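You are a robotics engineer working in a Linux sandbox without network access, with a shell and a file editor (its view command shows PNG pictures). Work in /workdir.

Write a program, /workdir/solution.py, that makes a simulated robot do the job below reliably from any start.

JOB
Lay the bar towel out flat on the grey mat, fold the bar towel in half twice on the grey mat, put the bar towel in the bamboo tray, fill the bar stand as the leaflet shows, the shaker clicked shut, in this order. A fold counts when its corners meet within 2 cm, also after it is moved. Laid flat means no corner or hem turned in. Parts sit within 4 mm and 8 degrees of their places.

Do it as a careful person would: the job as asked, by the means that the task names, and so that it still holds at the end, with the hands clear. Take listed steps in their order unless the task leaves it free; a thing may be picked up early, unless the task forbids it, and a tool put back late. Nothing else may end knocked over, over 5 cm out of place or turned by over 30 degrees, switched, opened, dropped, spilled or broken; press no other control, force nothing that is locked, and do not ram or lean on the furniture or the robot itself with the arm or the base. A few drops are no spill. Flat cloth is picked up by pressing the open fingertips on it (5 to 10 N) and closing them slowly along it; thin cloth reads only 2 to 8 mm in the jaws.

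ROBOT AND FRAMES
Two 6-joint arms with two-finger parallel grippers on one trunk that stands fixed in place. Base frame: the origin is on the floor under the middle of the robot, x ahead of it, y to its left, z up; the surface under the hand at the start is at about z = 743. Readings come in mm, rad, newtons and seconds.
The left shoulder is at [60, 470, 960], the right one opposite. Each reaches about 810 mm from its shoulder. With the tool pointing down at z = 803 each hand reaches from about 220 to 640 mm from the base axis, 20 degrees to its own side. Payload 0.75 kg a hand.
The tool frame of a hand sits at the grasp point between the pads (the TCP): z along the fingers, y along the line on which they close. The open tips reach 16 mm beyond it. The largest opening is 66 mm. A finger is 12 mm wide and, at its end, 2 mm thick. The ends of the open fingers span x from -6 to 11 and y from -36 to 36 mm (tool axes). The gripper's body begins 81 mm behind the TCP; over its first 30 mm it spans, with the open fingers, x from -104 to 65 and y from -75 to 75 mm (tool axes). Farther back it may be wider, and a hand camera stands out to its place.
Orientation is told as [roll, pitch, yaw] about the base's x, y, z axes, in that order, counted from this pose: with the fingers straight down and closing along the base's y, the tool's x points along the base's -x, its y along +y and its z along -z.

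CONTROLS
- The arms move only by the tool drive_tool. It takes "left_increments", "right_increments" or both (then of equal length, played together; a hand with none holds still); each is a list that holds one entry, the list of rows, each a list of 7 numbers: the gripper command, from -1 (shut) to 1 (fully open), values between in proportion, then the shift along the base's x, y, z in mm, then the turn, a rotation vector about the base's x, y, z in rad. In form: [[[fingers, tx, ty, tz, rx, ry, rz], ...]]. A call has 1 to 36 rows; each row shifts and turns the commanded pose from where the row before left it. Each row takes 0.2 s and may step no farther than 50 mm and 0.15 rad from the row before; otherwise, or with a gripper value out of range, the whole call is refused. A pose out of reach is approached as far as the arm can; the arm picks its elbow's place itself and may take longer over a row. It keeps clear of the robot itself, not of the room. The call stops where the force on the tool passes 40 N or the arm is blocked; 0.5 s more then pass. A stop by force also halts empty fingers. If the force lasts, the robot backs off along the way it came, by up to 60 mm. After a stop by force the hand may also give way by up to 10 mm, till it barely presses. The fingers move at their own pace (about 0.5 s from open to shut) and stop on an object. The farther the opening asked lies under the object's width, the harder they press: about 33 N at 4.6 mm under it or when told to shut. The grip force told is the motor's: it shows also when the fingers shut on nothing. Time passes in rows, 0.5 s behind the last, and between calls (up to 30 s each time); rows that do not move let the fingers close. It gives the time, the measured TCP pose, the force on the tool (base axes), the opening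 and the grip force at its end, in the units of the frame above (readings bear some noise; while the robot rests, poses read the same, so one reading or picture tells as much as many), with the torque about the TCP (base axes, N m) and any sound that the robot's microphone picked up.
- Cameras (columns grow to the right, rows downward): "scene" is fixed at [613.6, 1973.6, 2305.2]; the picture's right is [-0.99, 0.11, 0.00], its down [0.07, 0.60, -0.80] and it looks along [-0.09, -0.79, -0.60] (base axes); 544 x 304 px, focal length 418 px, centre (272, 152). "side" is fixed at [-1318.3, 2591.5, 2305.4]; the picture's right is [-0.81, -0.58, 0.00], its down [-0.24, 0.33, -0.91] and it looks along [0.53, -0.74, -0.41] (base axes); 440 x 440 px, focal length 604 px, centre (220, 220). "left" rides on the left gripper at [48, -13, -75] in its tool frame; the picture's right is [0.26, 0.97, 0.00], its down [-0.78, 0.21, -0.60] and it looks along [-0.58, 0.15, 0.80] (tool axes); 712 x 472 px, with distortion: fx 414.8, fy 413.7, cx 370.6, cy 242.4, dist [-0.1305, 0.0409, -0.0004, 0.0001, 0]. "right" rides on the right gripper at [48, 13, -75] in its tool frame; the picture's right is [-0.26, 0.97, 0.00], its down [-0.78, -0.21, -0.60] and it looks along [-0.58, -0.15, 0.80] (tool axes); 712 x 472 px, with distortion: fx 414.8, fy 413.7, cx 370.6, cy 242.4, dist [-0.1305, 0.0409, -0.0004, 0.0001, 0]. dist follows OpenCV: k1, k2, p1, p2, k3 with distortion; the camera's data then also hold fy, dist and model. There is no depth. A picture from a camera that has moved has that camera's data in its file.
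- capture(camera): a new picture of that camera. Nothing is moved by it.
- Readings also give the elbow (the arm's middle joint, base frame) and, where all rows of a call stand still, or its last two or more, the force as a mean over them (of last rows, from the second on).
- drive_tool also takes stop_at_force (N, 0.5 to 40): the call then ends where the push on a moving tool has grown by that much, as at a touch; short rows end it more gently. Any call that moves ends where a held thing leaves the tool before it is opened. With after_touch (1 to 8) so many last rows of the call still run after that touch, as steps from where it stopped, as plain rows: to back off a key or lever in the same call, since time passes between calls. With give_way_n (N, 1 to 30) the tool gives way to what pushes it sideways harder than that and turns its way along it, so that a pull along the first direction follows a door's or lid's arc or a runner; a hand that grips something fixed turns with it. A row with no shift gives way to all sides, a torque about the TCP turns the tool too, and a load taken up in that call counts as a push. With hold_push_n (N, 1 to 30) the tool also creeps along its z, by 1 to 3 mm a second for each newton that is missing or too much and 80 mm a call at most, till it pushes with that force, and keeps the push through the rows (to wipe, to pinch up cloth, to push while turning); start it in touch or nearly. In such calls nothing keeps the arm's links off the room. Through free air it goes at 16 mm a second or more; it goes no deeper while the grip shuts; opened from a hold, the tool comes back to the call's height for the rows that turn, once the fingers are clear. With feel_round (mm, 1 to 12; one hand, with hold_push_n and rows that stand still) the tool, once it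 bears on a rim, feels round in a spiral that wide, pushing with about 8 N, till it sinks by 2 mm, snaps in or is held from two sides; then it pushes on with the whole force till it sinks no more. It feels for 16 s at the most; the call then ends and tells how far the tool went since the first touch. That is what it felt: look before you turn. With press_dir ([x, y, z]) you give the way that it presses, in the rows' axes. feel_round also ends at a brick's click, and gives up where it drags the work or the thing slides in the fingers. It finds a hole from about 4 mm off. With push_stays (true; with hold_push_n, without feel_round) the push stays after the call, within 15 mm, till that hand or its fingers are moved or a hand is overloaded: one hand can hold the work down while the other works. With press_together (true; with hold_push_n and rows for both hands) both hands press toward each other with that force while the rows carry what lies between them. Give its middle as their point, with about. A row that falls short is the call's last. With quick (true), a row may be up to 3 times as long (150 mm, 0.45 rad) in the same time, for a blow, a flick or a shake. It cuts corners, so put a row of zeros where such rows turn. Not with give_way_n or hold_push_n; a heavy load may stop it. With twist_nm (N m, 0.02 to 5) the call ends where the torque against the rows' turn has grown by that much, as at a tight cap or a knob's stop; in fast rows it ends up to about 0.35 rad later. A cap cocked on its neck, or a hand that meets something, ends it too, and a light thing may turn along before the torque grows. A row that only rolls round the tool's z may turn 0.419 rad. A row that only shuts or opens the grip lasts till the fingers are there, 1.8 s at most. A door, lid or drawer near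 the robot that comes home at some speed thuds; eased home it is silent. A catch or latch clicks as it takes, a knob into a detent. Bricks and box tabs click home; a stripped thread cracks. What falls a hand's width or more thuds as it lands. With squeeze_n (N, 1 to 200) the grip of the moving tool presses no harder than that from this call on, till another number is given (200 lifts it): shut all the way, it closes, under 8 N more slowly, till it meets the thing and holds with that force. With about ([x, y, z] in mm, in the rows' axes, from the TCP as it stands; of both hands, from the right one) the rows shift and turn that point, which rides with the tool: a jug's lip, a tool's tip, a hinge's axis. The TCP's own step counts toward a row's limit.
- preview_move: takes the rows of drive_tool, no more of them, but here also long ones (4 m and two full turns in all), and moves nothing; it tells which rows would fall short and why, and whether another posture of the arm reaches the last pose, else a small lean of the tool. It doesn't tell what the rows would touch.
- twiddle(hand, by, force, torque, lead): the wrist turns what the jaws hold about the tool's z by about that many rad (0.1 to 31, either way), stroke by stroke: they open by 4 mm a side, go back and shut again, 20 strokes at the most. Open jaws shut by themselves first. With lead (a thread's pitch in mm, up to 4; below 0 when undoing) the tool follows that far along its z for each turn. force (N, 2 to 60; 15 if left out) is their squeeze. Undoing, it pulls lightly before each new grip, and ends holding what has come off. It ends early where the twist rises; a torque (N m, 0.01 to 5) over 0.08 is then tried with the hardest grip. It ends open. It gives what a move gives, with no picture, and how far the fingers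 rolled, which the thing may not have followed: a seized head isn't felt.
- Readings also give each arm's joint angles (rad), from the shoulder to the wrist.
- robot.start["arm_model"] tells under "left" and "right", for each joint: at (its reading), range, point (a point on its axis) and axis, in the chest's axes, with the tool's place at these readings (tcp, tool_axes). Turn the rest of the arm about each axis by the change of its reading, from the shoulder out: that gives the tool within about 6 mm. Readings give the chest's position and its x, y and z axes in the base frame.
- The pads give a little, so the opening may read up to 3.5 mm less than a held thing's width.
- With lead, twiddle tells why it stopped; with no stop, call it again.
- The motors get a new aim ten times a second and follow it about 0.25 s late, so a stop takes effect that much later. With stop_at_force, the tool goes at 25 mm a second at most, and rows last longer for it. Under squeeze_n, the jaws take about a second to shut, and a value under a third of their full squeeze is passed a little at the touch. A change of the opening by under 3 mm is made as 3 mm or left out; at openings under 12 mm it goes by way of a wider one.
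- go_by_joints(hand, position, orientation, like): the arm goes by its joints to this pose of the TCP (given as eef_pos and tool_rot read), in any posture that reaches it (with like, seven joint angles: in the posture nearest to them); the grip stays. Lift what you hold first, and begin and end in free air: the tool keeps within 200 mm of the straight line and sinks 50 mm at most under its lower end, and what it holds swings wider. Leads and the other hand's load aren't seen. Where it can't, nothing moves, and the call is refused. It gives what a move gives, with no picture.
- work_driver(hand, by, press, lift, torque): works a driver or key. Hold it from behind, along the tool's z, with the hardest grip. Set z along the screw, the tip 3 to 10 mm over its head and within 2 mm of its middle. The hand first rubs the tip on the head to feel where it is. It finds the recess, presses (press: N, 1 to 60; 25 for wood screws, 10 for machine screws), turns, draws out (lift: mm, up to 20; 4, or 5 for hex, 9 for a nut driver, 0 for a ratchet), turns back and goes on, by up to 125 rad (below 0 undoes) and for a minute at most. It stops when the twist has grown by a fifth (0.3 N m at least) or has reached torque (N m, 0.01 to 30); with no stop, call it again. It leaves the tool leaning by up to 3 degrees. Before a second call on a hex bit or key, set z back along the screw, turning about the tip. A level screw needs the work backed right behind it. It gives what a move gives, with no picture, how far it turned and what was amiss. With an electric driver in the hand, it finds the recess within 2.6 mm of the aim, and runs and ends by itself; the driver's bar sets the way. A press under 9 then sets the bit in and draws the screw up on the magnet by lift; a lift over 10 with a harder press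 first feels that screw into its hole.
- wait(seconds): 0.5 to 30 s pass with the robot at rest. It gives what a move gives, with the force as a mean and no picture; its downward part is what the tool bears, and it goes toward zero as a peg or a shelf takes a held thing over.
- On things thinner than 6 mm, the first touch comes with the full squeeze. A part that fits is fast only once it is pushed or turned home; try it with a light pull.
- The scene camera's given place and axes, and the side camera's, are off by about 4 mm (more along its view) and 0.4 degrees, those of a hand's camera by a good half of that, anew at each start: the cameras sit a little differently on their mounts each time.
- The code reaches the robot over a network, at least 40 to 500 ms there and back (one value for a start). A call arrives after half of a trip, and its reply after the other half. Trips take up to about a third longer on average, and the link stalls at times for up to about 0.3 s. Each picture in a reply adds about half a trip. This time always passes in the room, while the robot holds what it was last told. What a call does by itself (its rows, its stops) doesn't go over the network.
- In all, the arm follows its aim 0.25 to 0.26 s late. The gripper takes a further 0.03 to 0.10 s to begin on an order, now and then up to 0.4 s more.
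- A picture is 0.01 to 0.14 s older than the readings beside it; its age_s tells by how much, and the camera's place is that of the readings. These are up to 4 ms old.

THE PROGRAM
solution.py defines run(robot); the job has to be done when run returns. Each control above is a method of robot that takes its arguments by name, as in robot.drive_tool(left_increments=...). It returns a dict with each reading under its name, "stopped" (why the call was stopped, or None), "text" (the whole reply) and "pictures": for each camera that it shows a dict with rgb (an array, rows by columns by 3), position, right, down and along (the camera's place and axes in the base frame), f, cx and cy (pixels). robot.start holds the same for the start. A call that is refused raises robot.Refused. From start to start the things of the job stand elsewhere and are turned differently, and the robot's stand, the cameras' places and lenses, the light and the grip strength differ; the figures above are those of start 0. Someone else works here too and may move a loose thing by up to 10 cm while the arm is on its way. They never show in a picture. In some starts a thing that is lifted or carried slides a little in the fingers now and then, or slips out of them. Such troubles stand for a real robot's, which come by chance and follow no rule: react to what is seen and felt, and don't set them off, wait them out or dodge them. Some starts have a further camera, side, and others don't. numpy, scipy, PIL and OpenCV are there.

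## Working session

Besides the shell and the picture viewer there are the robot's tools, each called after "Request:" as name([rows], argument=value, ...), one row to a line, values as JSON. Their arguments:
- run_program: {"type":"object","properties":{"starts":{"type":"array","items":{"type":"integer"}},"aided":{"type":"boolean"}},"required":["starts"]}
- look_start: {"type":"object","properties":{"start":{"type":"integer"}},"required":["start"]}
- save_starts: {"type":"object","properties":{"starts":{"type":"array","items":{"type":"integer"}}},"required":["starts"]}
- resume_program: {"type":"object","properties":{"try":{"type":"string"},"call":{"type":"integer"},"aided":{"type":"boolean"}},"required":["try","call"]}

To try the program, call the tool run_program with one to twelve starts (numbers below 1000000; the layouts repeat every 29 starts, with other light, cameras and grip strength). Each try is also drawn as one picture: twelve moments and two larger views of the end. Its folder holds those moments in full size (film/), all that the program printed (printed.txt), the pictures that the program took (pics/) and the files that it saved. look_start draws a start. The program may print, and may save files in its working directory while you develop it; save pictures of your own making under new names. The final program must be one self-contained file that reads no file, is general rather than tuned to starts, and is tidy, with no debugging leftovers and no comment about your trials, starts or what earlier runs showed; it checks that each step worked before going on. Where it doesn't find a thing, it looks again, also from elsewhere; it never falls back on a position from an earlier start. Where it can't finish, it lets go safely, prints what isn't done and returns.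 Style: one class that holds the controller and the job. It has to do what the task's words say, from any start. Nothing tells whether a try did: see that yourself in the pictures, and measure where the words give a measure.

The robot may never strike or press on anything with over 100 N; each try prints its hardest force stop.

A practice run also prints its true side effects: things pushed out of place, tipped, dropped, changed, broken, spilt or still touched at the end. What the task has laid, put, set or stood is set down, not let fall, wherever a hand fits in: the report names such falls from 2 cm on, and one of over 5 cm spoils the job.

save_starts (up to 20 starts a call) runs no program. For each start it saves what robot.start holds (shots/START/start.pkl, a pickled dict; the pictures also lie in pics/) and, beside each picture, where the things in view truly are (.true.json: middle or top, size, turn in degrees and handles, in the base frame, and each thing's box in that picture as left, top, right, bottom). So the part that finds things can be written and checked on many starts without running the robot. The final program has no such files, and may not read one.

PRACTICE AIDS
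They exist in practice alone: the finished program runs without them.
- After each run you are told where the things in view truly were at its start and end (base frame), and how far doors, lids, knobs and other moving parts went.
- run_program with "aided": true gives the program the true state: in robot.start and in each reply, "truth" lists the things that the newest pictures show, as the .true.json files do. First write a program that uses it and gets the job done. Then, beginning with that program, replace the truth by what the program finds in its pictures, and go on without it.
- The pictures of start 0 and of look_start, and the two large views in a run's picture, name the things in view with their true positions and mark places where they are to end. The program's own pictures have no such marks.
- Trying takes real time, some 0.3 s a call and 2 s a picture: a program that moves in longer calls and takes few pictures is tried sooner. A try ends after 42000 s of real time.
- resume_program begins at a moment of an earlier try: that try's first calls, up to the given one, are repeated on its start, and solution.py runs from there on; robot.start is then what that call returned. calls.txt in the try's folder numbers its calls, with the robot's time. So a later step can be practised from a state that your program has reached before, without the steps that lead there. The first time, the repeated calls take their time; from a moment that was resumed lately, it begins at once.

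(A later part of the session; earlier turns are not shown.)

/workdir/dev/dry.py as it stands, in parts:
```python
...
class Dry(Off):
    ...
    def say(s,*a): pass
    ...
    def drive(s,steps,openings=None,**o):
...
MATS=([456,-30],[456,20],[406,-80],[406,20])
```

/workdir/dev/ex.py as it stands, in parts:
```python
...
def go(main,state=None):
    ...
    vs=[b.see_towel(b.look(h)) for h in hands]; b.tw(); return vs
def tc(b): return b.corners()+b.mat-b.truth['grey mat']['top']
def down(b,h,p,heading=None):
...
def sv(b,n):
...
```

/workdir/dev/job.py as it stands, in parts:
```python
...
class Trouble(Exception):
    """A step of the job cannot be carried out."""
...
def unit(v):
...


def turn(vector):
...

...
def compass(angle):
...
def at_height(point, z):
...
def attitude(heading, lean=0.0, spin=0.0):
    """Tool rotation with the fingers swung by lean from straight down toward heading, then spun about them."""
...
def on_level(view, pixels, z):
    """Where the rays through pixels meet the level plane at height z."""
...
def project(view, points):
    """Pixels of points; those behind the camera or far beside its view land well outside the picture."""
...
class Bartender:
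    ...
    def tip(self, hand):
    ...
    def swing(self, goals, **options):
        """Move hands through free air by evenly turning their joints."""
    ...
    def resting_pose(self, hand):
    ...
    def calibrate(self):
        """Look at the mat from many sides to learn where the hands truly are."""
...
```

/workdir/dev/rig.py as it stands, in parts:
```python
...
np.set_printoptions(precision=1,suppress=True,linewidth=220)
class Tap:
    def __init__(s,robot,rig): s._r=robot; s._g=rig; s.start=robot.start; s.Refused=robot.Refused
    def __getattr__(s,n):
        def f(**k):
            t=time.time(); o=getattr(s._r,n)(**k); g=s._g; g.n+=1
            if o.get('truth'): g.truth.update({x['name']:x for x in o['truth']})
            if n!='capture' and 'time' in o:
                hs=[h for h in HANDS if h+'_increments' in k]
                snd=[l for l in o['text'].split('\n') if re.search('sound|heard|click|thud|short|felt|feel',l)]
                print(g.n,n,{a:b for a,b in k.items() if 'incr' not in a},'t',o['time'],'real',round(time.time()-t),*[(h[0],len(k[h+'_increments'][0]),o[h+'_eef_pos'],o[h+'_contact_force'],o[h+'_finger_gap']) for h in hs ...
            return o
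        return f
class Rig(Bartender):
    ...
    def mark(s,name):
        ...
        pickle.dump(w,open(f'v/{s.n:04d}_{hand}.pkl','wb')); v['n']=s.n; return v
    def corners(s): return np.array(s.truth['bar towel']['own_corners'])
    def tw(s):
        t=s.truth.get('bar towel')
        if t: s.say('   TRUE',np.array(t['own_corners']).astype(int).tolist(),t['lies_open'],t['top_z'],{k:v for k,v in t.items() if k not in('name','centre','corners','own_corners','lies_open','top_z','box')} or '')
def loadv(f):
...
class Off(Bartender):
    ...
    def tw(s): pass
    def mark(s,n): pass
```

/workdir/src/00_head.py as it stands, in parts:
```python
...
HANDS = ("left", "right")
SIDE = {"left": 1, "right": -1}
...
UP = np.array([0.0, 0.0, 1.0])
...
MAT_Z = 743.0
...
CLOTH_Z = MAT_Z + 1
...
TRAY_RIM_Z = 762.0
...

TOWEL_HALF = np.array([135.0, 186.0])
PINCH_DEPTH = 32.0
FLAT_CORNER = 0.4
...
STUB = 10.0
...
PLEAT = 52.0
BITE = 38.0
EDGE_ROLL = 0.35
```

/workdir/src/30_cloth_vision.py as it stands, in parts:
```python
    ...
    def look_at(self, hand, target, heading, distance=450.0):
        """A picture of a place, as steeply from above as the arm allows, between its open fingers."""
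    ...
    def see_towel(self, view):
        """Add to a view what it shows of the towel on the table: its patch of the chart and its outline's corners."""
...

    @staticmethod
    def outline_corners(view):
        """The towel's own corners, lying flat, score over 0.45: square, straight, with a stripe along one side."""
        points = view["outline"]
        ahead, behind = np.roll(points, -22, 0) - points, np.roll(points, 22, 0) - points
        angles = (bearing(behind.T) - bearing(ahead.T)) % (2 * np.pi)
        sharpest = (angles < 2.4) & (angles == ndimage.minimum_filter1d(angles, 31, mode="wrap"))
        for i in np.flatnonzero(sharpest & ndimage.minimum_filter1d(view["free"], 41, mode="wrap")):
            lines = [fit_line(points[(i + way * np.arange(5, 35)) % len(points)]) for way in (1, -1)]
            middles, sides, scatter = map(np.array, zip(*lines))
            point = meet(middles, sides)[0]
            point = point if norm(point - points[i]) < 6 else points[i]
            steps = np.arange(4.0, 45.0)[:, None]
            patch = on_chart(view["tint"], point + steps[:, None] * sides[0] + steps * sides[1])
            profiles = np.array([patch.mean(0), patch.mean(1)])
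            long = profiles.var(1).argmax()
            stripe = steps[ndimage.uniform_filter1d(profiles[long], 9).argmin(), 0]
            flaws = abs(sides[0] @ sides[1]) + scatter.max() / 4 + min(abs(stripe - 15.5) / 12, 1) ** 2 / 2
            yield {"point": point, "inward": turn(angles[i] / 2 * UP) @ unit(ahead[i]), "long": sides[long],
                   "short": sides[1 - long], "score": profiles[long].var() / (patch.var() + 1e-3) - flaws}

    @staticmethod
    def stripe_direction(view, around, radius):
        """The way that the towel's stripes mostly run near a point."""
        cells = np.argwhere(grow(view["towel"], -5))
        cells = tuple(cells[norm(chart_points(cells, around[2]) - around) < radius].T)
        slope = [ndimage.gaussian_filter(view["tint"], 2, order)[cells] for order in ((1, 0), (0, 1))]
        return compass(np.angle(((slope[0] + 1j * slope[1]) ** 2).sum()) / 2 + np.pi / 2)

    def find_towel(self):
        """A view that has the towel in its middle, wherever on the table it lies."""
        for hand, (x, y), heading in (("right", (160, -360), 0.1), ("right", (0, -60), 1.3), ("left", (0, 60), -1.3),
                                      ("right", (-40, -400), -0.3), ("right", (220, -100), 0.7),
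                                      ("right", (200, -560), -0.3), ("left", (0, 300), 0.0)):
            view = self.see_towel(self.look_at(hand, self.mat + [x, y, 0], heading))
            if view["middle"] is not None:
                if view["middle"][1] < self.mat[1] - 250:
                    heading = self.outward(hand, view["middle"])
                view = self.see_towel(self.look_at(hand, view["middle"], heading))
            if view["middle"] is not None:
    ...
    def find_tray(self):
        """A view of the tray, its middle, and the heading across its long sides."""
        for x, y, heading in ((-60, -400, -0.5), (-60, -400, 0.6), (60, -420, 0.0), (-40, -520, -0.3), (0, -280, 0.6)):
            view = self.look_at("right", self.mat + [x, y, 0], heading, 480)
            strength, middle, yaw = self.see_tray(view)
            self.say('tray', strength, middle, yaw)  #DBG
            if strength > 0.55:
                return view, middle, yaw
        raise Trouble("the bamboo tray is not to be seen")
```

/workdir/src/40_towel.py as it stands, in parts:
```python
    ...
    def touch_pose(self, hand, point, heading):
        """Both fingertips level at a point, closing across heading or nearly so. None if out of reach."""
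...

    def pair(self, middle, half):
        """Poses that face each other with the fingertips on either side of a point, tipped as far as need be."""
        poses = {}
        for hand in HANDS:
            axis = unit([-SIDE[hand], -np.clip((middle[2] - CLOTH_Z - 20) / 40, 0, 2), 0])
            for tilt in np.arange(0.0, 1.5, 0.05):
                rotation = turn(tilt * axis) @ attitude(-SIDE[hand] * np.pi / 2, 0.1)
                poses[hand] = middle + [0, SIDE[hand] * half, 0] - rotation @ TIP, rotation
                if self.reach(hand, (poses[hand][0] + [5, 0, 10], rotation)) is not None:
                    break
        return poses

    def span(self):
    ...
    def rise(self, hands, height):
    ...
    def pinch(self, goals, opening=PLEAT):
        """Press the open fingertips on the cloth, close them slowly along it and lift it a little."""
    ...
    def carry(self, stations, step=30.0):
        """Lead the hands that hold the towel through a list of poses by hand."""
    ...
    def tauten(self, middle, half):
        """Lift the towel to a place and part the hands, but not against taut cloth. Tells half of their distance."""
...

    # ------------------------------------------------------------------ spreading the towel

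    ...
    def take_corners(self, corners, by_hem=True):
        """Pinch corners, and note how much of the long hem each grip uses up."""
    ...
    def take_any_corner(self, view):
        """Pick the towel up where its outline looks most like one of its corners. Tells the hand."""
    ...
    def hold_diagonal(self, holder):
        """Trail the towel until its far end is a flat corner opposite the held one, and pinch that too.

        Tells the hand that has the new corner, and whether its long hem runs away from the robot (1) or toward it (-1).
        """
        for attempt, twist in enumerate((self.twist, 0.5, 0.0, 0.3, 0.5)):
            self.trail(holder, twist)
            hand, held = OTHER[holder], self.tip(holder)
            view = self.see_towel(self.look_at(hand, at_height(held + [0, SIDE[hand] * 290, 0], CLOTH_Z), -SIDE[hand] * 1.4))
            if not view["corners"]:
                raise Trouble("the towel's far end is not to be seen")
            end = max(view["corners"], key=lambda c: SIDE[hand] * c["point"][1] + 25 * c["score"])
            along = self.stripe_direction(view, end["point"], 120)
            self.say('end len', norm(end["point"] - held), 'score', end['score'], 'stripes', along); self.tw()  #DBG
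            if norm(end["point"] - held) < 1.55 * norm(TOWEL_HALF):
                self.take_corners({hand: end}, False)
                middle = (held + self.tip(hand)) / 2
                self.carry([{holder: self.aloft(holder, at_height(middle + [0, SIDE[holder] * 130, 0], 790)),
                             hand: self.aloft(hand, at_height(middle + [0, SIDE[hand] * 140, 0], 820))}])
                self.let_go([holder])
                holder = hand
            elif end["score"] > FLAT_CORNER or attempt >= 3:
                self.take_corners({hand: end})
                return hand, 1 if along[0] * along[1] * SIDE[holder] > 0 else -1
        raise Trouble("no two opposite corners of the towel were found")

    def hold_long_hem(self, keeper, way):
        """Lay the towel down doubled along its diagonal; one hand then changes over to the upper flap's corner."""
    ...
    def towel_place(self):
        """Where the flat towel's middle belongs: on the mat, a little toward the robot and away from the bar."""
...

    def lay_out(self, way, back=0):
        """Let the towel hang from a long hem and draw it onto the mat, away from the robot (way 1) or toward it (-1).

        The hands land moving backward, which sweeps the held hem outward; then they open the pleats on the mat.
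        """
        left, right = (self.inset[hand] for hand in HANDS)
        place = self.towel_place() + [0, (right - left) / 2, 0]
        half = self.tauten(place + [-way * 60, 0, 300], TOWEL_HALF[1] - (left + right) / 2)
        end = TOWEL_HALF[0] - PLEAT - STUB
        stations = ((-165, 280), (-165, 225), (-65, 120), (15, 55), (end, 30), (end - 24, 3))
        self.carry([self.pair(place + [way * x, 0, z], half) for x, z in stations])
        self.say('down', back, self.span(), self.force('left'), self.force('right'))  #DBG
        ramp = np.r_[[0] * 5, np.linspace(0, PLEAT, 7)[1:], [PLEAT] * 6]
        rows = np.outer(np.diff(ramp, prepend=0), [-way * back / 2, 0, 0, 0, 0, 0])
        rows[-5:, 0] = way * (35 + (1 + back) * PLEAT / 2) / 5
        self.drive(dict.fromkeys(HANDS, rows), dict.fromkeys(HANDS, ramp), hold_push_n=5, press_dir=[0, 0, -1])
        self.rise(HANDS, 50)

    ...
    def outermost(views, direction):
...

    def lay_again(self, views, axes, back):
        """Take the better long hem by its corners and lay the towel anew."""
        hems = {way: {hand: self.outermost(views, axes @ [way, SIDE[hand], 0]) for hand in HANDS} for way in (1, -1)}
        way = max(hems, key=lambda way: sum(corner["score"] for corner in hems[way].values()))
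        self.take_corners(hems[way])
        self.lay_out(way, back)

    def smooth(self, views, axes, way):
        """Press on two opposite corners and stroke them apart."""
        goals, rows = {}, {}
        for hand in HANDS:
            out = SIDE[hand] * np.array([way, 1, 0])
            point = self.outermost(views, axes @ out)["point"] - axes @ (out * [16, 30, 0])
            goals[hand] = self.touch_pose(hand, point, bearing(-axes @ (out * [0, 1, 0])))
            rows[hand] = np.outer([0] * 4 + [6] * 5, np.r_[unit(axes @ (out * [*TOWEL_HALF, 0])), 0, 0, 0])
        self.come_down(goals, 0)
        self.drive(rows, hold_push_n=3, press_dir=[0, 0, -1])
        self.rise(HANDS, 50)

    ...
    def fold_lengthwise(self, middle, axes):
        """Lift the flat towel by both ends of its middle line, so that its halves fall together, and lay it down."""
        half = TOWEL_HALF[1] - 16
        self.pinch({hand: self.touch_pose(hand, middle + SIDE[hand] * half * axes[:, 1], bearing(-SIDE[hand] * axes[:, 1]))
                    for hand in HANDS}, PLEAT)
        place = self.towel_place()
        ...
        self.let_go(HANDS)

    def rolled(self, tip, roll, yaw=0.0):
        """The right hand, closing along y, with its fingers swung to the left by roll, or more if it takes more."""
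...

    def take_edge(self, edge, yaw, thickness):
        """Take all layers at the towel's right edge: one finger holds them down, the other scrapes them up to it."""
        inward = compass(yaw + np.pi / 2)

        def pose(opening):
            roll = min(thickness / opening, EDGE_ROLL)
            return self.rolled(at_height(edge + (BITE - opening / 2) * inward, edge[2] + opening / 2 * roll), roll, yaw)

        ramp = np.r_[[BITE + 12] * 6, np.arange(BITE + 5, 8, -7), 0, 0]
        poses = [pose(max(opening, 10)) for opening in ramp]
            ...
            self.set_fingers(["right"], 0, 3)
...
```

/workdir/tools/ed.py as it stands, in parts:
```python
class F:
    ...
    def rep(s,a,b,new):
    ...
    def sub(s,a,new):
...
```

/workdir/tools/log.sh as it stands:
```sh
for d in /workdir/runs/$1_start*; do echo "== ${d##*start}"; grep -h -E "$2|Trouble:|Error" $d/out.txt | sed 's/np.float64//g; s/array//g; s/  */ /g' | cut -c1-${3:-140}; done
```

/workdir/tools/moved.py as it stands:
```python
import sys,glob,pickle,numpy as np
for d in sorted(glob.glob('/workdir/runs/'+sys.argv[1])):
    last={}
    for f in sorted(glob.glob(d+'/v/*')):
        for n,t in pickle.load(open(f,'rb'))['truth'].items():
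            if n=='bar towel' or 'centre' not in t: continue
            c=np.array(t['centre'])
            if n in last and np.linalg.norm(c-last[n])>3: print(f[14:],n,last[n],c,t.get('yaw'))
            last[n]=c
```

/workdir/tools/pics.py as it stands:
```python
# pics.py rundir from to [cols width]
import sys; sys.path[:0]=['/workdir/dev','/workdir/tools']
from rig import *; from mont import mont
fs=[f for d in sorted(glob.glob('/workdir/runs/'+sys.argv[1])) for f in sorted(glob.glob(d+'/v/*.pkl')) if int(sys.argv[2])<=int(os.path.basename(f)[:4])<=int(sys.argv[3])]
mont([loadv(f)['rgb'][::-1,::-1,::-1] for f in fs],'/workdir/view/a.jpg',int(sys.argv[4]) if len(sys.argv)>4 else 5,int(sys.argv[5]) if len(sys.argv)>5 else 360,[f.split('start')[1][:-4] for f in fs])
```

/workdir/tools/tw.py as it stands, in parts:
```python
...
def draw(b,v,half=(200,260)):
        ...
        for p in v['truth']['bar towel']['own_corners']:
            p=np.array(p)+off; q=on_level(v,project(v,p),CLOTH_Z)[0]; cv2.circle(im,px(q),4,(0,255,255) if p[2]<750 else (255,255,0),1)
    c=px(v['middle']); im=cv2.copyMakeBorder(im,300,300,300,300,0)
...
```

```bash
cd /workdir && python3 - <<'E'
import sys; sys.path[:0]=['/workdir/dev','/workdir/tools']
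from rig import *
for d in ('021_start15','021_start0','020_start15','028_start4'):
    b=Off('runs/'+d); print(d,b.mat,np.degrees(b.mat_yaw),b.truth['towel tray'],b.truth.get('bamboo tray'))
    v=loadv(glob.glob(f'runs/{d}/v/*')[0]); print(v['truth'].get('bamboo tray'))
E
```

```text
021_start15 [404.3 -73.4 743. ] 0.6190479008522749 {'name': 'towel tray', 'top': [356.0, -472.0, 746.0], 'size': [253.0, 203.0], 'yaw': -91.0} {'name': 'bamboo tray', 'centre': [356.0, -472.0, 751.0], 'size': [265.0, 215.0, 22.0], 'yaw': -91.0, 'tilt': 0, 'foot_top_z': [740.0, 762.0]}
{'name': 'bamboo tray', 'centre': [356.0, -472.0, 751.0], 'size': [265.0, 215.0, 22.0], 'yaw': -91.0, 'tilt': 0, 'foot_top_z': [740.0, 762.0]}
021_start0 [455.7 -30.2 743. ] -0.1115540684666885 {'name': 'towel tray', 'top': [392.0, -413.0, 746.0], 'size': [253.0, 203.0], 'yaw': -86.0} {'name': 'bamboo tray', 'centre': [392.0, -413.0, 751.0], 'size': [265.0, 215.0, 22.0], 'yaw': -86.0, 'tilt': 0, 'foot_top_z': [740.0, 762.0]}
{'name': 'bamboo tray', 'centre': [392.0, -413.0, 751.0], 'size': [265.0, 215.0, 22.0], 'yaw': -86.0, 'tilt': 0, 'foot_top_z': [740.0, 762.0]}
020_start15 [404.2 -73.2 743. ] 0.6544854481501272 {'name': 'towel tray', 'top': [356.0, -472.0, 746.0], 'size': [253.0, 203.0], 'yaw': -91.0} {'name': 'bamboo tray', 'centre': [356.0, -472.0, 751.0], 'size': [265.0, 215.0, 22.0], 'yaw': -91.0, 'tilt': 0, 'foot_top_z': [740.0, 762.0]}
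{'name': 'bamboo tray', 'centre': [356.0, -472.0, 751.0], 'size': [265.0, 215.0, 22.0], 'yaw': -91.0, 'tilt': 0, 'foot_top_z': [740.0, 762.0]}
028_start4 [402.5  12.8 743. ] -0.8273758466686196 {'name': 'towel tray', 'top': [351.0, -410.0, 746.0], 'size': [253.0, 203.0], 'yaw': -87.0} {'name': 'bamboo tray', 'centre': [351.0, -410.0, 751.0], 'size': [265.0, 215.0, 22.0], 'yaw': -87.0, 'tilt': 0, 'foot_top_z': [740.0, 762.0]}
{'name': 'bamboo tray', 'centre': [351.0, -410.0, 751.0], 'size': [265.0, 215.0, 22.0], 'yaw': -87.0, 'tilt': 0, 'foot_top_z': [740.0, 762.0]}
```

```bash
cd /workdir && python3 - <<'E'
import sys; sys.path.insert(0,'tools')
from ed import F
F('30_cloth_vision.py').sub('strength > 0.55','strength > 0.3')
f=F('40_towel.py')
f.sub('def pair(self, middle, half):','def pair(self, middle, half, roll=0.0):')
f.sub('rotation = turn(tilt * axis) @ attitude(','rotation = turn(tilt * axis) @ turn([0, -roll, 0]) @ attitude(')
f.sub('(self.twist, 0.5, 0.0, 0.3, 0.5)','(0.1, -0.2, 0.4, 0.1, 0.1)')
f.sub('''                return hand, 1 if along[0] * along[1] * SIDE[holder] > 0 else -1''','''                slant = np.cross(end["long"], end["short"])[2] if end["score"] > FLAT_CORNER else along[0] * along[1]
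                return hand, 1 if slant * SIDE[holder] > 0 else -1''')
f.rep('    def lay_out(','    @staticmethod\n    def outermost','''    def lay_out(self):
        """Let the towel hang from a long hem and draw it onto the mat, toward the robot.

        The fingers leave along the mat, trailing, which unrolls the pleats that they held.
        """
        left, right = (self.inset[hand] for hand in HANDS)
        place = self.towel_place() + [0, (right - left) / 2, 0]
        half = self.tauten(place + [40, 0, 300], TOWEL_HALF[1] - (left + right) / 2 - 2)
        end = PLEAT + STUB - TOWEL_HALF[0]
        stations = ((165, 280, 0), (165, 225, 0), (65, 120, 0.2), (-15, 55, 0.4), (end + 10, 25, 0.5), (end, 8, 0.5))
        self.carry([self.pair(place + [x, 0, z], half, roll) for x, z, roll in stations])
        self.say('down', self.span(), self.tip('left') - place, self.tip('right') - place)  #DBG
        self.withdraw(HANDS, [-90, 0, 0])

''')
f.sub('''    # ------------------------------------------------------------------ spreading the towel''','''    def withdraw(self, hands, way):
        """Open the fingers a little and draw them off a hem."""
        rows = np.r_[[[0, 0, 2, 0, 0, 0]] * 2, [[*np.divide(way, 8), 0, 0, 0]] * 8]
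        self.drive(dict.fromkeys(hands, rows), dict.fromkeys(hands, 16))
        self.rise(hands, 50)

    # ------------------------------------------------------------------ spreading the towel''')
f.rep('    def lay_again(','    def smooth(','''    def lay_again(self, views, axes, way):
        """Take a long hem by its corners and lay the towel anew."""
        self.take_corners({hand: self.outermost(views, axes @ [way, SIDE[hand], 0]) for hand in HANDS})
        self.lay_out()

''')
f.sub('half = TOWEL_HALF[1] - 16','half = TOWEL_HALF[1] - 18')
f.s+='''
    @staticmethod
    def end_corners(view, side):
        """The far and the near corner at the folded towel's left (side 1) or right end."""
        if len(view["corners"]) < 2:
            raise Trouble("the folded towel's end is not to be seen")
        corners = [max(view["corners"], key=lambda c: c["point"] @ [way, side, 0])["point"] for way in (1, -1)]
        return on_level(view, project(view, corners), CLOTH_Z + 4)

    def lead_edge(self, stations, yaw=0.0, step=20.0):
        self.carry([{"right": self.rolled(np.asarray(tip, float), roll, yaw)} for tip, roll in stations], step)

    def fold_across(self, views):
        """Take the strip by its right end, draw it well into that hand's reach, and turn the end over onto the other."""
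        far, near = self.end_corners(views["right"], -1)
        self.take_edge(at_height(far - 56 * unit(far - near), MAT_Z), 0.0, 6.5, BITE)
        start = at_height([self.tip("right")[0], self.mat[1] - 10 - 2 * TOWEL_HALF[1] + BITE, 0], CLOTH_Z + 45)
        self.lead_edge([(at_height(self.tip("right"), CLOTH_Z + 40), EDGE_ROLL), (start, EDGE_ROLL)])
        far, near = self.end_corners(self.see_towel(self.look_at("left", self.mat + [-50, -20, 0], -np.pi / 2, 380)), 1)
        self.say('left end', far, near); self.tw()  #DBG
        end = far - 56 * unit(far - near) - [2, BITE + 4, 0]
        self.swing({"left": self.resting_pose("left")})
        arc = ((0.12, 90), (0.35, 120), (0.6, 110), (0.85, 65), (0.97, 30), (1, 14))
        self.lead_edge([(at_height(start + part * (end - start), CLOTH_Z + z), EDGE_ROLL - 0.8 * part) for part, z in arc])
        self.say('flipped', self.tip('right') - end, self.pose('right')[1][:, 2] * 100)  #DBG
        self.withdraw(["right"], [0, 60, 0])

    def draw_into_tray(self, views):
        """Take the folded towel by its back and draw it over the rim, so low that its layers stay together."""
        _, tray, yaw = self.find_tray()
        inward = compass(yaw - np.pi / 2)
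        self.take_edge(at_height(self.end_corners(views["right"], -1).mean(0), MAT_Z), 0.0, 14.0, self.bite)
        end = tray + 72 * inward
        self.lead_edge([(at_height(self.tip("right") - [0, 10, 0], TRAY_RIM_Z + 22), self.r0),
                        (at_height(tray - 90 * inward, TRAY_RIM_Z + 22), self.r0), (end - 20 * inward + 23 * UP, self.r0),
                        (end + 6 * UP, self.r0)], yaw, 15)
        self.drive({"right": np.tile([0, -3, 1, 0, 0, 0], (4, 1))}, {"right": [12, 20, 28, 36]})
        self.rise(["right"], 60)
'''
f.sub('def take_edge(self, edge, yaw, thickness):','def take_edge(self, edge, yaw, thickness, bite):')
f.sub('edge + (BITE - opening / 2)','edge + (bite - opening / 2)').sub('np.r_[[BITE + 12] * 6, np.arange(BITE + 5, 8, -7), 0, 0]','np.r_[[bite + 12] * 6, np.arange(bite + 5, 8, -7), 0, 0]')
F('00_head.py').sub('[135.0, 186.0]','[136.0, 188.0]')
E
python3 tools/build.py
python3 - <<'E'
s=open('/workdir/dev/rig.py').read()
s=s.replace("    def corners(s): return np.array(s.truth['bar towel']['own_corners'])","    def corners(s): return mine(s,s.truth['bar towel']['own_corners'])")
s=s.replace("np.array(t['own_corners']).astype(int).tolist()","np.round(s.corners()-s.mat).astype(int).tolist()")
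s=s.replace("class Tap:","def mine(b,p): return (np.array(p,float)-b.truth['grey mat']['top'])@turn(-b.mat_yaw*UP)+b.mat\nclass Tap:")
open('/workdir/dev/rig.py','w').write(s)
s=open('/workdir/dev/ex.py').read()
s=s.replace("def tc(b): return b.corners()+b.mat-b.truth['grey mat']['top']","def tc(b): return b.corners()")
open('/workdir/dev/ex.py','w').write(s)
s=open('/workdir/tools/tw.py').read()
s=s.replace("p=np.array(p)+off;","p=mine(b,p);")
open('/workdir/tools/tw.py','w').write(s)
E
cat > solution.py <<'E'
import sys; sys.path.insert(0,'/workdir/dev')
from ex import *
def main(b):
    b.calibrate(); b.mark('cal')
    b.bite=(28,38)[b.start_no%2]; b.r0=-0.3
    for x,y,hd in ((380,330,0.9),(380,400,-0.6),(540,350,0.0),(450,300,-1.3)): b.look_at('left',np.array([x,y,770.]),hd,440)
    keeper,way=b.hold_diagonal(b.take_any_corner(b.find_towel())); b.say('way',way)
    b.hold_long_hem(keeper,way); b.lay_out()
    views,m,a,s=sv(b,'l1')
    if s[0]<266 or s[1]<368:
        b.lay_again(views,a,1); views,m,a,s=sv(b,'l2')
    b.fold_lengthwise(m,a); views,m,a,s=sv(b,'f1')
    b.fold_across(views); views,m,a,s=sv(b,'f2')
    b.draw_into_tray(views); b.find_tray(); b.tw()
run=go(main)
E
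python3 - <<'E'
import sys; sys.path.insert(0,'/workdir/dev')
from dry import *
for mat in MATS:
    b=Dry(mat=mat); b.inset={h:13 for h in HANDS}; m=b.towel_place()
    b.pinch({h:b.touch_pose(h,m+[100,SIDE[h]*175,0],-SIDE[h]*1.57) for h in HANDS}); b.lay_out(); print(mat,b.pose('left')[1][:,2]*100)
E
```

```text
jump right 0.53 [ 481.  -219.1 1060. ]
[456, -30] [ 47.7 -10.  -87.3]
[456, 20] [ 47.7 -10.  -87.3]
jump right 0.64 [ 431.  -269.1 1060. ]
[406, -80] [ 47.7 -10.  -87.3]
[406, 20] [ 47.7 -10.  -87.3]
```

Request:
run_program(starts=[1,3,6,13,15,16], aided=true)

```text
start 1: the program ran to its end; ended at 277 s after 154 calls; force stops 0; side effects: none; picture: runs/029_start1/film.png
truly, at the start (base frame, mm): bar towel middle [650.0, -393.0, 761.0], its own corners [[687.0, -448.0, 741.0], [747.0, -376.0, 745.0], [728.0, -349.0, 749.0], [567.0, -476.0, 741.0]], 19% lying open; grey mat top [456.0, -30.0, 743.0], turned -90.0 degrees; towel tray top [389.0, -443.0, 746.0], turned -94.0 degrees; bamboo bar stand middle [540.0, 317.0, 755.0], turned -4.0 degrees; gold shaker tin middle [551.0, 453.0, 790.0], turned -63.0 degrees; gold jigger middle [271.0, 284.0, 777.0], turned -27.0 degrees; small bitters bottle middle [371.0, 284.0, 785.0], turned 106.0 degrees; wooden muddler middle [351.0, 413.0, 802.0], turned -104.0 degrees; gold strainer dome middle [380.0, 490.0, 764.0], turned -163.0 degrees; gold shaker cap middle [298.0, 353.0, 751.0], turned 153.0 degrees; bamboo tray middle [389.0, -443.0, 751.0], turned -94.0 degrees
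truly, at the end (base frame, mm): bar towel middle [393.0, -437.0, 749.0], its own corners [[476.0, -354.0, 747.0], [444.0, -352.0, 749.0], [444.0, -346.0, 754.0], [482.0, -364.0, 747.0]], 29% lying open; grey mat top [456.0, -30.0, 743.0], turned -90.0 degrees; towel tray top [389.0, -443.0, 746.0], turned -94.0 degrees; bamboo bar stand middle [540.0, 317.0, 755.0], turned -4.0 degrees; gold shaker tin middle [551.0, 453.0, 790.0], turned -63.0 degrees; gold jigger middle [271.0, 284.0, 777.0], turned -27.0 degrees; small bitters bottle middle [371.0, 284.0, 785.0], turned 106.0 degrees; wooden muddler middle [351.0, 413.0, 802.0], turned -104.0 degrees; gold strainer dome middle [380.0, 490.0, 764.0], turned -163.0 degrees; gold shaker cap middle [298.0, 353.0, 751.0], turned 153.0 degrees; bamboo tray middle [389.0, -443.0, 751.0], turned -94.0 degrees

start 3: the program ran to its end; ended at 454 s after 187 calls; force stops 0; side effects: none; picture: runs/029_start3/film.png
truly, at the start (base frame, mm): bar towel middle [665.0, -371.0, 761.0], its own corners [[697.0, -425.0, 742.0], [770.0, -352.0, 757.0], [742.0, -324.0, 757.0], [605.0, -469.0, 741.0]], 20% lying open; grey mat top [456.0, -30.0, 743.0], turned -90.0 degrees; towel tray top [378.0, -436.0, 746.0], turned -92.0 degrees; bamboo bar stand middle [557.0, 428.0, 755.0], turned -5.0 degrees; gold shaker tin middle [366.0, 462.0, 790.0], turned -98.0 degrees; gold jigger middle [291.0, 447.0, 777.0], turned -27.0 degrees; small bitters bottle middle [355.0, 279.0, 785.0], turned -124.0 degrees; wooden muddler middle [297.0, 386.0, 802.0], turned -73.0 degrees; gold strainer dome middle [438.0, 319.0, 764.0], turned -104.0 degrees; gold shaker cap middle [544.0, 309.0, 751.0], turned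 163.0 degrees; bamboo tray middle [378.0, -436.0, 751.0], turned -92.0 degrees
truly, at the end (base frame, mm): bar towel middle [380.0, -448.0, 750.0], its own corners [[469.0, -364.0, 747.0], [435.0, -362.0, 751.0], [432.0, -356.0, 754.0], [465.0, -379.0, 750.0]], 29% lying open; grey mat top [456.0, -30.0, 743.0], turned -90.0 degrees; towel tray top [378.0, -436.0, 746.0], turned -92.0 degrees; bamboo bar stand middle [557.0, 428.0, 755.0], turned -5.0 degrees; gold shaker tin middle [366.0, 462.0, 790.0], turned -98.0 degrees; gold jigger middle [291.0, 447.0, 777.0], turned -27.0 degrees; small bitters bottle middle [355.0, 279.0, 785.0], turned -124.0 degrees; wooden muddler middle [297.0, 386.0, 802.0], turned -73.0 degrees; gold strainer dome middle [438.0, 319.0, 764.0], turned -104.0 degrees; gold shaker cap middle [544.0, 309.0, 751.0], turned 163.0 degrees; bamboo tray middle [378.0, -436.0, 751.0], turned -92.0 degrees

start 6: the program ran to its end; ended at 244 s after 131 calls; force stops 0; side effects: bar towel is still touched; picture: runs/029_start6/film.png
truly, at the start (base frame, mm): bar towel middle [617.0, -292.0, 762.0], its own corners [[663.0, -353.0, 744.0], [723.0, -285.0, 747.0], [682.0, -233.0, 741.0], [563.0, -387.0, 741.0]], 20% lying open; grey mat top [406.0, 20.0, 743.0], turned -90.0 degrees; towel tray top [324.0, -401.0, 746.0], turned -88.0 degrees; bamboo bar stand middle [582.0, 407.0, 755.0], turned -80.0 degrees; gold shaker tin middle [344.0, 326.0, 790.0], turned 48.0 degrees; gold jigger middle [258.0, 311.0, 777.0], turned 94.0 degrees; small bitters bottle middle [446.0, 416.0, 785.0], turned 11.0 degrees; wooden muddler middle [310.0, 413.0, 802.0], turned -106.0 degrees; gold strainer dome middle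 [389.0, 539.0, 764.0], turned 156.0 degrees; gold shaker cap middle [480.0, 283.0, 751.0], turned 127.0 degrees; bamboo tray middle [324.0, -401.0, 751.0], turned -88.0 degrees
truly, at the end (base frame, mm): bar towel middle [354.0, 9.0, 749.0], its own corners [[418.0, 200.0, 744.0], [393.0, 187.0, 747.0], [387.0, -151.0, 747.0], [423.0, -159.0, 744.0]], 50% lying open; grey mat top [406.0, 20.0, 743.0], turned -90.0 degrees; towel tray top [324.0, -401.0, 746.0], turned -88.0 degrees; bamboo bar stand middle [582.0, 407.0, 755.0], turned -80.0 degrees; gold shaker tin middle [344.0, 326.0, 790.0], turned 48.0 degrees; gold jigger middle [258.0, 311.0, 777.0], turned 94.0 degrees; small bitters bottle middle [446.0, 416.0, 785.0], turned 11.0 degrees; wooden muddler middle [310.0, 413.0, 802.0], turned -106.0 degrees; gold strainer dome middle [389.0, 539.0, 764.0], turned 156.0 degrees; gold shaker cap middle [480.0, 283.0, 751.0], turned 127.0 degrees; bamboo tray middle [324.0, -401.0, 751.0], turned -88.0 degrees

start 13: the program ran to its end; ended at 416 s after 196 calls; force stops 0; side effects: bs jigger on the floor; picture: runs/029_start13/film.png
truly, at the start (base frame, mm): bar towel middle [665.0, -334.0, 757.0], its own corners [[665.0, -408.0, 741.0], [767.0, -387.0, 762.0], [779.0, -312.0, 741.0], [558.0, -383.0, 741.0]], 22% lying open; grey mat top [456.0, 20.0, 743.0], turned -90.0 degrees; towel tray top [392.0, -389.0, 746.0], turned -89.0 degrees; bamboo bar stand middle [582.0, 377.0, 755.0], turned 119.0 degrees; gold shaker tin middle [398.0, 517.0, 790.0], turned -94.0 degrees; gold jigger middle [259.0, 232.0, 777.0], turned 132.0 degrees; small bitters bottle middle [332.0, 388.0, 785.0], turned -63.0 degrees; wooden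 muddler middle [344.0, 451.0, 802.0], turned -79.0 degrees; gold strainer dome middle [404.0, 315.0, 764.0], turned 91.0 degrees; gold shaker cap middle [319.0, 321.0, 751.0], turned 10.0 degrees; bamboo tray middle [392.0, -389.0, 751.0], turned -89.0 degrees
truly, at the end (base frame, mm): bar towel middle [395.0, -382.0, 749.0], its own corners [[444.0, -281.0, 749.0], [479.0, -284.0, 747.0], [484.0, -325.0, 748.0], [446.0, -306.0, 750.0]], 31% lying open; grey mat top [456.0, 20.0, 743.0], turned -90.0 degrees; towel tray top [392.0, -389.0, 746.0], turned -89.0 degrees; bamboo bar stand middle [582.0, 377.0, 755.0], turned 119.0 degrees; gold shaker tin middle [398.0, 517.0, 790.0], turned -94.0 degrees; gold jigger middle [-95.0, 631.0, 17.0], turned -114.0 degrees; small bitters bottle middle [332.0, 388.0, 785.0], turned -63.0 degrees; wooden muddler middle [344.0, 451.0, 802.0], turned -79.0 degrees; gold strainer dome middle [404.0, 315.0, 764.0], turned 91.0 degrees; gold shaker cap middle [319.0, 321.0, 751.0], turned 10.0 degrees; bamboo tray middle [392.0, -389.0, 751.0], turned -89.0 degrees

start 15: the program ran to its end; ended at 139 s after 94 calls; force stops 0; side effects: bar towel is still touched; picture: runs/029_start15/film.png
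truly, at the start (base frame, mm): bar towel middle [577.0, -488.0, 761.0], its own corners [[611.0, -560.0, 741.0], [681.0, -503.0, 741.0], [658.0, -450.0, 742.0], [511.0, -578.0, 741.0]], 20% lying open; grey mat top [406.0, -80.0, 743.0], turned -90.0 degrees; towel tray top [356.0, -472.0, 746.0], turned -91.0 degrees; bamboo bar stand middle [551.0, 321.0, 755.0], turned -87.0 degrees; gold shaker tin middle [409.0, 382.0, 790.0], turned -158.0 degrees; gold jigger middle [336.0, 318.0, 777.0], turned 172.0 degrees; small bitters bottle middle [276.0, 428.0, 785.0], turned -103.0 degrees; wooden muddler middle [407.0, 236.0, 802.0], turned -87.0 degrees; gold strainer dome middle [340.0, 218.0, 764.0], turned 91.0 degrees; bamboo tray middle [356.0, -472.0, 751.0], turned -91.0 degrees
truly, at the end (base frame, mm): bar towel middle [319.0, -143.0, 764.0], its own corners [[361.0, -11.0, 744.0], [225.0, 55.0, 742.0], [409.0, -126.0, 744.0], [340.0, -343.0, 827.0]], 45% lying open; grey mat top [406.0, -80.0, 743.0], turned -90.0 degrees; bamboo bar stand middle [551.0, 321.0, 755.0], turned -87.0 degrees; gold shaker tin middle [409.0, 382.0, 790.0], turned -158.0 degrees; gold jigger middle [336.0, 318.0, 777.0], turned 172.0 degrees; small bitters bottle middle [276.0, 428.0, 785.0], turned -103.0 degrees; wooden muddler middle [407.0, 236.0, 802.0], turned -87.0 degrees; gold strainer dome middle [340.0, 218.0, 764.0], turned 91.0 degrees; bamboo tray middle [356.0, -472.0, 751.0], turned -91.0 degrees

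start 16: the program ran to its end; ended at 276 s after 151 calls; force stops 0; side effects: none; picture: runs/029_start16/film.png
truly, at the start (base frame, mm): bar towel middle [637.0, -445.0, 764.0], its own corners [[690.0, -508.0, 741.0], [737.0, -447.0, 741.0], [686.0, -374.0, 741.0], [603.0, -541.0, 741.0]], 20% lying open; grey mat top [456.0, -30.0, 743.0], turned -90.0 degrees; towel tray top [396.0, -410.0, 746.0], turned -88.0 degrees; bamboo bar stand middle [570.0, 348.0, 755.0], turned -85.0 degrees; gold shaker tin middle [422.0, 498.0, 790.0], turned 27.0 degrees; gold jigger middle [288.0, 229.0, 777.0], turned 23.0 degrees; small bitters bottle middle [410.0, 276.0, 785.0], turned -48.0 degrees; wooden muddler middle [383.0, 361.0, 802.0], turned -112.0 degrees; gold strainer dome middle [305.0, 320.0, 764.0], turned -143.0 degrees; gold shaker cap middle [438.0, 417.0, 751.0], turned 154.0 degrees; bamboo tray middle [396.0, -410.0, 751.0], turned -88.0 degrees
truly, at the end (base frame, mm): bar towel middle [398.0, -414.0, 751.0], its own corners [[493.0, -319.0, 747.0], [461.0, -327.0, 749.0], [416.0, -331.0, 750.0], [494.0, -356.0, 750.0]], 33% lying open; grey mat top [456.0, -30.0, 743.0], turned -90.0 degrees; towel tray top [396.0, -410.0, 746.0], turned -88.0 degrees; bamboo bar stand middle [570.0, 348.0, 755.0], turned -85.0 degrees; gold shaker tin middle [422.0, 498.0, 790.0], turned 27.0 degrees; gold jigger middle [288.0, 229.0, 777.0], turned 23.0 degrees; small bitters bottle middle [410.0, 276.0, 785.0], turned -48.0 degrees; wooden muddler middle [383.0, 361.0, 802.0], turned -112.0 degrees; gold strainer dome middle [305.0, 320.0, 764.0], turned -143.0 degrees; gold shaker cap middle [438.0, 417.0, 751.0], turned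 154.0 degrees; bamboo tray middle [396.0, -410.0, 751.0], turned -88.0 degrees
```

```bash
cd /workdir && bash tools/log.sh 029 'TRUE|RECT|end len|way|edge' 130
```

```text
== 1
[77] end len 383.03 score 0.72 stripes [-0.7 0.7 0. ]
[77] TRUE [[-51, -3, 1], [-63, 115, 1], [-49, -139, 1], [-60, -286, 76]] 0.33 844.0 
[82] way 1
[89] TRUE [[40, 38, 1], [-129, 157, 3], [58, -134, 1], [-174, -239, -2]] 0.55 779.0 
[102] TRUE [[139, 169, 1], [-69, 164, 4], [-66, -204, 4], [133, -199, 7]] 0.87 759.0 
[102] RECT l1 [ 18.6 -14.9 1. ] 0.0 [241.7 364.6] 87927
[116] TRUE [[-72, 168, 3], [137, 166, 1], [138, -205, 1], [-68, -203, 11]] 0.9 754.0 
[116] RECT l2 [ 20.4 -20. 1. ] 0.0 [241.7 373.4] 90371
[127] TRUE [[19, 169, 1], [-12, 167, 3], [-13, -205, 2], [16, -205, 9]] 0.57 753.0 
[127] RECT f1 [-50.1 -17.9 1. ] -0.0 [154.3 368.6] 56756
[131] edge 4.6 [ 2.4 31.4 1.2]
[135] TRUE [[30, -14, 1], [-1, -15, 3], [-16, -355, 65], [10, -365, 60]] 0.52 821.0 
[142] TRUE [[30, -14, 1], [-1, -15, 3], [-1, -5, 7], [34, -13, 2]] 0.29 759.0 
[142] RECT f2 [ -42.9 -100. 1. ] -0.02 [154.1 183.4] 28246
[148] edge 8.6 [-0. 25.7 1.8]
[154] TRUE [[21, -324, 4], [-11, -322, 6], [-11, -316, 11], [27, -334, 4]] 0.29 767.0 
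== 13
[77] end len 355.14 score 0.68 stripes [-0.1 1. 0. ]
[77] TRUE [[-43, -3, 22], [-14, 51, 3], [-14, -103, 9], [-61, -319, 103]] 0.29 846.0 
[91] end len 345.07 score -0.04 stripes [-0.7 0.7 0. ]
[91] TRUE [[-43, 55, 3], [-55, 200, 154], [-64, 70, 1], [-34, -95, 1]] 0.36 897.0 
[105] end len 308.17 score 0.56 stripes [-0.9 0.5 0. ]
[105] TRUE [[-93, -112, 1], [-82, 5, 1], [-51, -132, 3], [-56, -294, 77]] 0.34 860.0 
[119] end len 388.38 score -1.51 stripes [-0.4 0.9 0. ]
[119] TRUE [[-44, 110, 1], [-65, 201, 136], [-70, -2, 1], [-100, -187, 2]] 0.39 894.0 
[124] way -1
[131] TRUE [[-86, 22, 12], [127, 159, 10], [-56, -157, 1], [99, -253, 24]] 0.5 793.0 
[144] TRUE [[-81, 171, 1], [134, 151, 1], [64, -219, 1], [-172, -163, 3]] 0.81 771.0 
[144] RECT l1 [ -7.3 -12. 1. ] -0.19 [233.1 349.2] 78970
[158] TRUE [[134, 172, 1], [-71, 166, 3], [-66, -198, 2], [139, -204, 4]] 0.86 755.0 
[158] RECT l2 [ 20.9 -12.8 1. ] 0.02 [237.1 364.5] 86467
[169] TRUE [[-16, 165, 3], [16, 169, 1], [19, -208, 1], [-12, -206, 6]] 0.55 757.0 
[169] RECT f1 [-52. -19.9 1. ] 0.01 [152.9 363.5] 55329
[173] edge 6.1 [ 2.3 27. 3.1]
[177] TRUE [[6, 15, 3], [39, 18, 1], [15, -343, 69], [-16, -345, 68]] 0.54 812.0 
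[184] TRUE [[6, 13, 3], [39, 16, 1], [43, -10, 2], [10, 3, 4]] 0.29 770.0 
[184] RECT f2 [-36.5 -74. 1. ] -0.02 [153.2 185.1] 28321
[190] edge 8.1 [ 2.5 26. 2.7]
[196] TRUE [[-11, -301, 6], [24, -304, 4], [29, -345, 5], [-9, -326, 7]] 0.31 769.0 
== 15
[77] end len 371.81 score -0.48 stripes [-0.8 0.6 0. ]
[77] TRUE [[-34, 38, 1], [-179, 120, 21], [-14, -68, 25], [-53, -262, 96]] 0.38 839.0 
[83] end len 387.69 score -0.53 stripes [-0.8 0.5 0. ]
[83] TRUE [[-56, 55, 8], [-176, 127, 14], [-44, -84, 5], [-46, -260, 87]] 0.36 834.0 
[89] end len 397.28 score 0.76 stripes [-0.8 0.7 0. ]
[89] TRUE [[-46, 68, 1], [-182, 133, -1], [4, -46, 1], [-63, -264, 84]] 0.45 831.0 
job.Trouble: the towel is not in the left hand
== 16
[75] end len 403.12 score 0.64 stripes [-0.6 0.8 0. ]
[75] TRUE [[-36, 0, 1], [-78, 136, 1], [-15, -107, 1], [-57, -284, 104]] 0.42 847.0 
[80] way 1
[87] TRUE [[51, 40, 1], [-123, 154, 3], [78, -129, 1], [-168, -247, 1]] 0.56 777.0 
[100] TRUE [[139, 164, 1], [-67, 162, 6], [-75, -205, 3], [132, -212, 1]] 0.88 755.0 
[100] RECT l1 [ 17. -21.6 1. ] -0.02 [238.8 365.9] 87381
[113] TRUE [[-69, 172, 5], [139, 172, 1], [137, -205, 1], [-70, -203, 4]] 0.88 752.0 
[113] RECT l2 [ 24.3 -16.6 1. ] 0.01 [230.5 369.1] 85100
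[124] TRUE [[19, 180, 1], [-10, 165, 3], [-36, -209, 1], [31, -198, 1]] 0.58 761.0 
[124] RECT f1 [-47.6 -13.8 1. ] -0.02 [156. 372.4] 56972
[128] edge 1.5 [-0. 32.9 1.5]
[132] TRUE [[64, 10, 1], [32, 2, 3], [-40, -354, 44], [23, -349, 68]] 0.55 811.0 
[139] TRUE [[64, 10, 1], [32, 2, 3], [21, -40, 18], [62, -16, 11]] 0.31 782.0 
[139] RECT f2 [-18.9 -76. 1. ] -0.1 [152.1 188.8] 28707
[145] edge 9.9 [ 4.7 18.7 2.3]
[151] TRUE [[39, -289, 4], [7, -297, 6], [-38, -301, 7], [40, -326, 7]] 0.33 772.0 
== 3
[77] end len 356.21 score 0.12 stripes [-0.5 0.9 0. ]
[77] TRUE [[-65, 16, 1], [-11, 85, 23], [-94, -112, 1], [-55, -276, 107]] 0.42 850.0 
[91] end len 361.56 score 0.25 stripes [-0.4 0.9 0. ]
[91] TRUE [[-77, 164, 1], [-55, 207, 185], [-68, 31, 1], [-37, -134, 1]] 0.35 928.0 
[97] end len 357.58 score 0.27 stripes [-0.4 0.9 0. ]
[97] TRUE [[-51, 161, 1], [-70, 198, 187], [-69, 42, 3], [-45, -134, 2]] 0.36 930.0 
[111] end len 413.13 score 0.63 stripes [-0.6 0.8 0. ]
[111] TRUE [[-76, -81, 9], [-91, 141, 3], [-73, -81, 1], [-51, -264, 108]] 0.5 851.0 
[116] way 1
[123] TRUE [[40, 53, 1], [-129, 156, 1], [72, -130, 1], [-178, -218, 16]] 0.53 779.0 
[136] TRUE [[117, 185, 1], [-73, 164, 18], [-70, -202, 4], [137, -188, 1]] 0.84 761.0 
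[136] RECT l1 [ 13.7 -12.9 1. ] 0.06 [235.1 361.1] 84009
[149] TRUE [[-69, 168, 3], [139, 169, 5], [138, -206, 3], [-68, -197, 7]] 0.87 753.0 
[149] RECT l2 [ 22.9 -17.4 1. ] 0.0 [233.4 364.6] 84944
[160] TRUE [[22, 166, 1], [-9, 159, 8], [-29, -215, 7], [6, -209, 2]] 0.55 759.0 
[160] RECT f1 [-55.5 -21.7 1. ] -0.04 [150.7 370.3] 55770
[164] edge 6.8 [ 8.9 31.7 3.2]
[168] TRUE [[36, -21, 1], [6, -27, 11], [-32, -352, 65], [-16, -376, 54]] 0.49 820.0 
[175] TRUE [[36, -21, 1], [4, -25, 3], [3, -9, 15], [34, -23, 10]] 0.29 768.0 
[175] RECT f2 [ -43. -104.5 1. ] -0.07 [153.9 179.7] 27583
[181] edge 7.4 [ 5.2 26.4 2.5]
[187] TRUE [[13, -334, 4], [-21, -332, 8], [-24, -326, 11], [9, -349, 7]] 0.29 772.0 
== 6
[77] end len 399.14 score 0.63 stripes [-0.4 0.9 0. ]
[77] TRUE [[-73, -13, 1], [-88, 98, 1], [17, -152, 1], [-56, -311, 105]] 0.36 848.0 
[82] way 1
[89] TRUE [[52, 33, 1], [-125, 151, 1], [71, -142, 1], [-180, -234, 3]] 0.55 774.0 
[102] TRUE [[137, 167, 1], [-72, 161, 9], [-76, -208, 3], [132, -210, 2]] 0.88 752.0 
[102] RECT l1 [ 19.8 -22.9 1. ] -0.0 [238.7 363.5] 86766
[115] TRUE [[-88, 134, 10], [149, 142, 1], [129, -235, -2], [-74, -203, 6]] 0.82 772.0 
[115] RECT l2 [ 27.5 -43.6 1. ] -0.01 [236.6 347.3] 79793
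[126] TRUE [[12, 180, 1], [-13, 167, 4], [-30, -206, 1], [29, -192, 1]] 0.52 772.0 
[126] RECT f1 [-49. -13.2 1. ] 0.02 [143.4 364. ] 49663
[130] edge 0.0 [ 5.9 36.6 5.7]
 self.take_edge(at_height(far - 56 * unit(far - near), MAT_Z), 0.0, 6.5, BITE)
 File "/workdir/dev/job.py", line 986, in take_edge
job.Trouble: the towel is not in the right hand
```

```bash
cd /workdir && python3 tools/ch.py 4 440 210 029_1:102,116 029_16:100 029_6:102; grep down runs/029_start1/out.txt; python3 tools/moved.py '029*'
```

```text
[97] down 342.54 [-73.2 169.2  12.3] [ -70.7 -173.4   10.4]
[111] down 343.81 [-71.7 170.   14.6] [ -72.8 -173.7    9.7]
029_start13/v/0143_left.pkl gold jigger [259. 232. 777.] [-95. 631.  17.] -114.0
```

View /workdir/view/a.jpg

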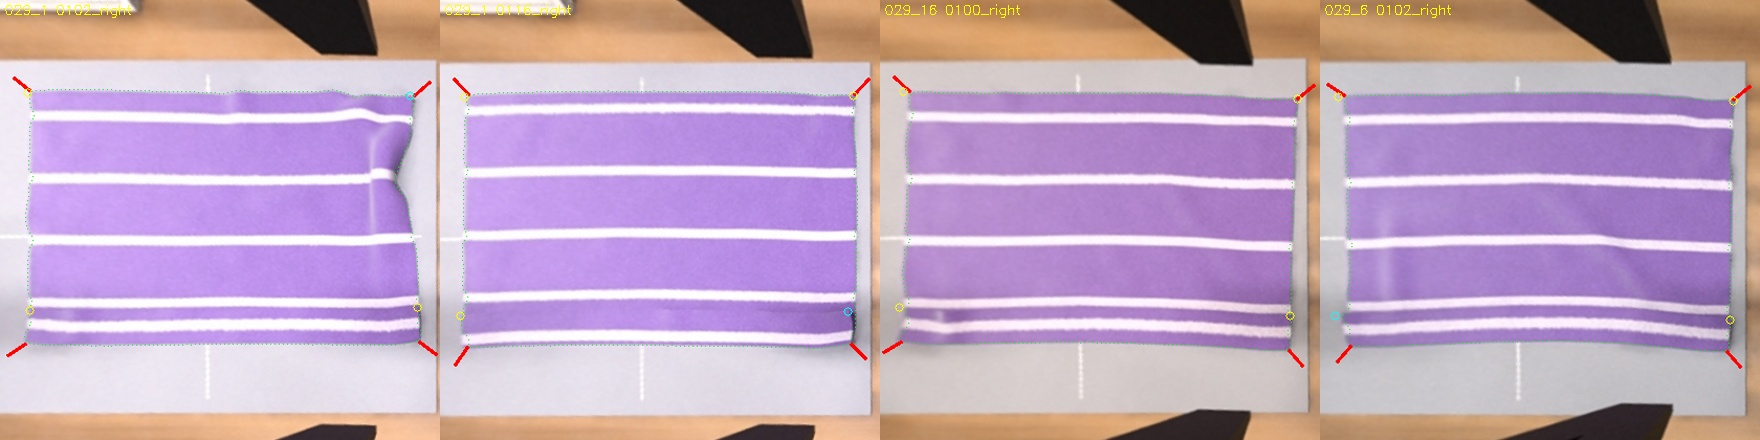

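```bash
cd /workdir; ls runs/029_start1/v | sed -n 24,36p; python3 tools/pics.py '029_start1' 54 62 2 900
```

```text
0049_right.pkl
0051_right.pkl
0053_right.pkl
0055_left.pkl
0057_left.pkl
0059_left.pkl
0061_left.pkl
0063_right.pkl
0065_right.pkl
0077_left.pkl
0089_right.pkl
0101_left.pkl
0102_right.pkl
```

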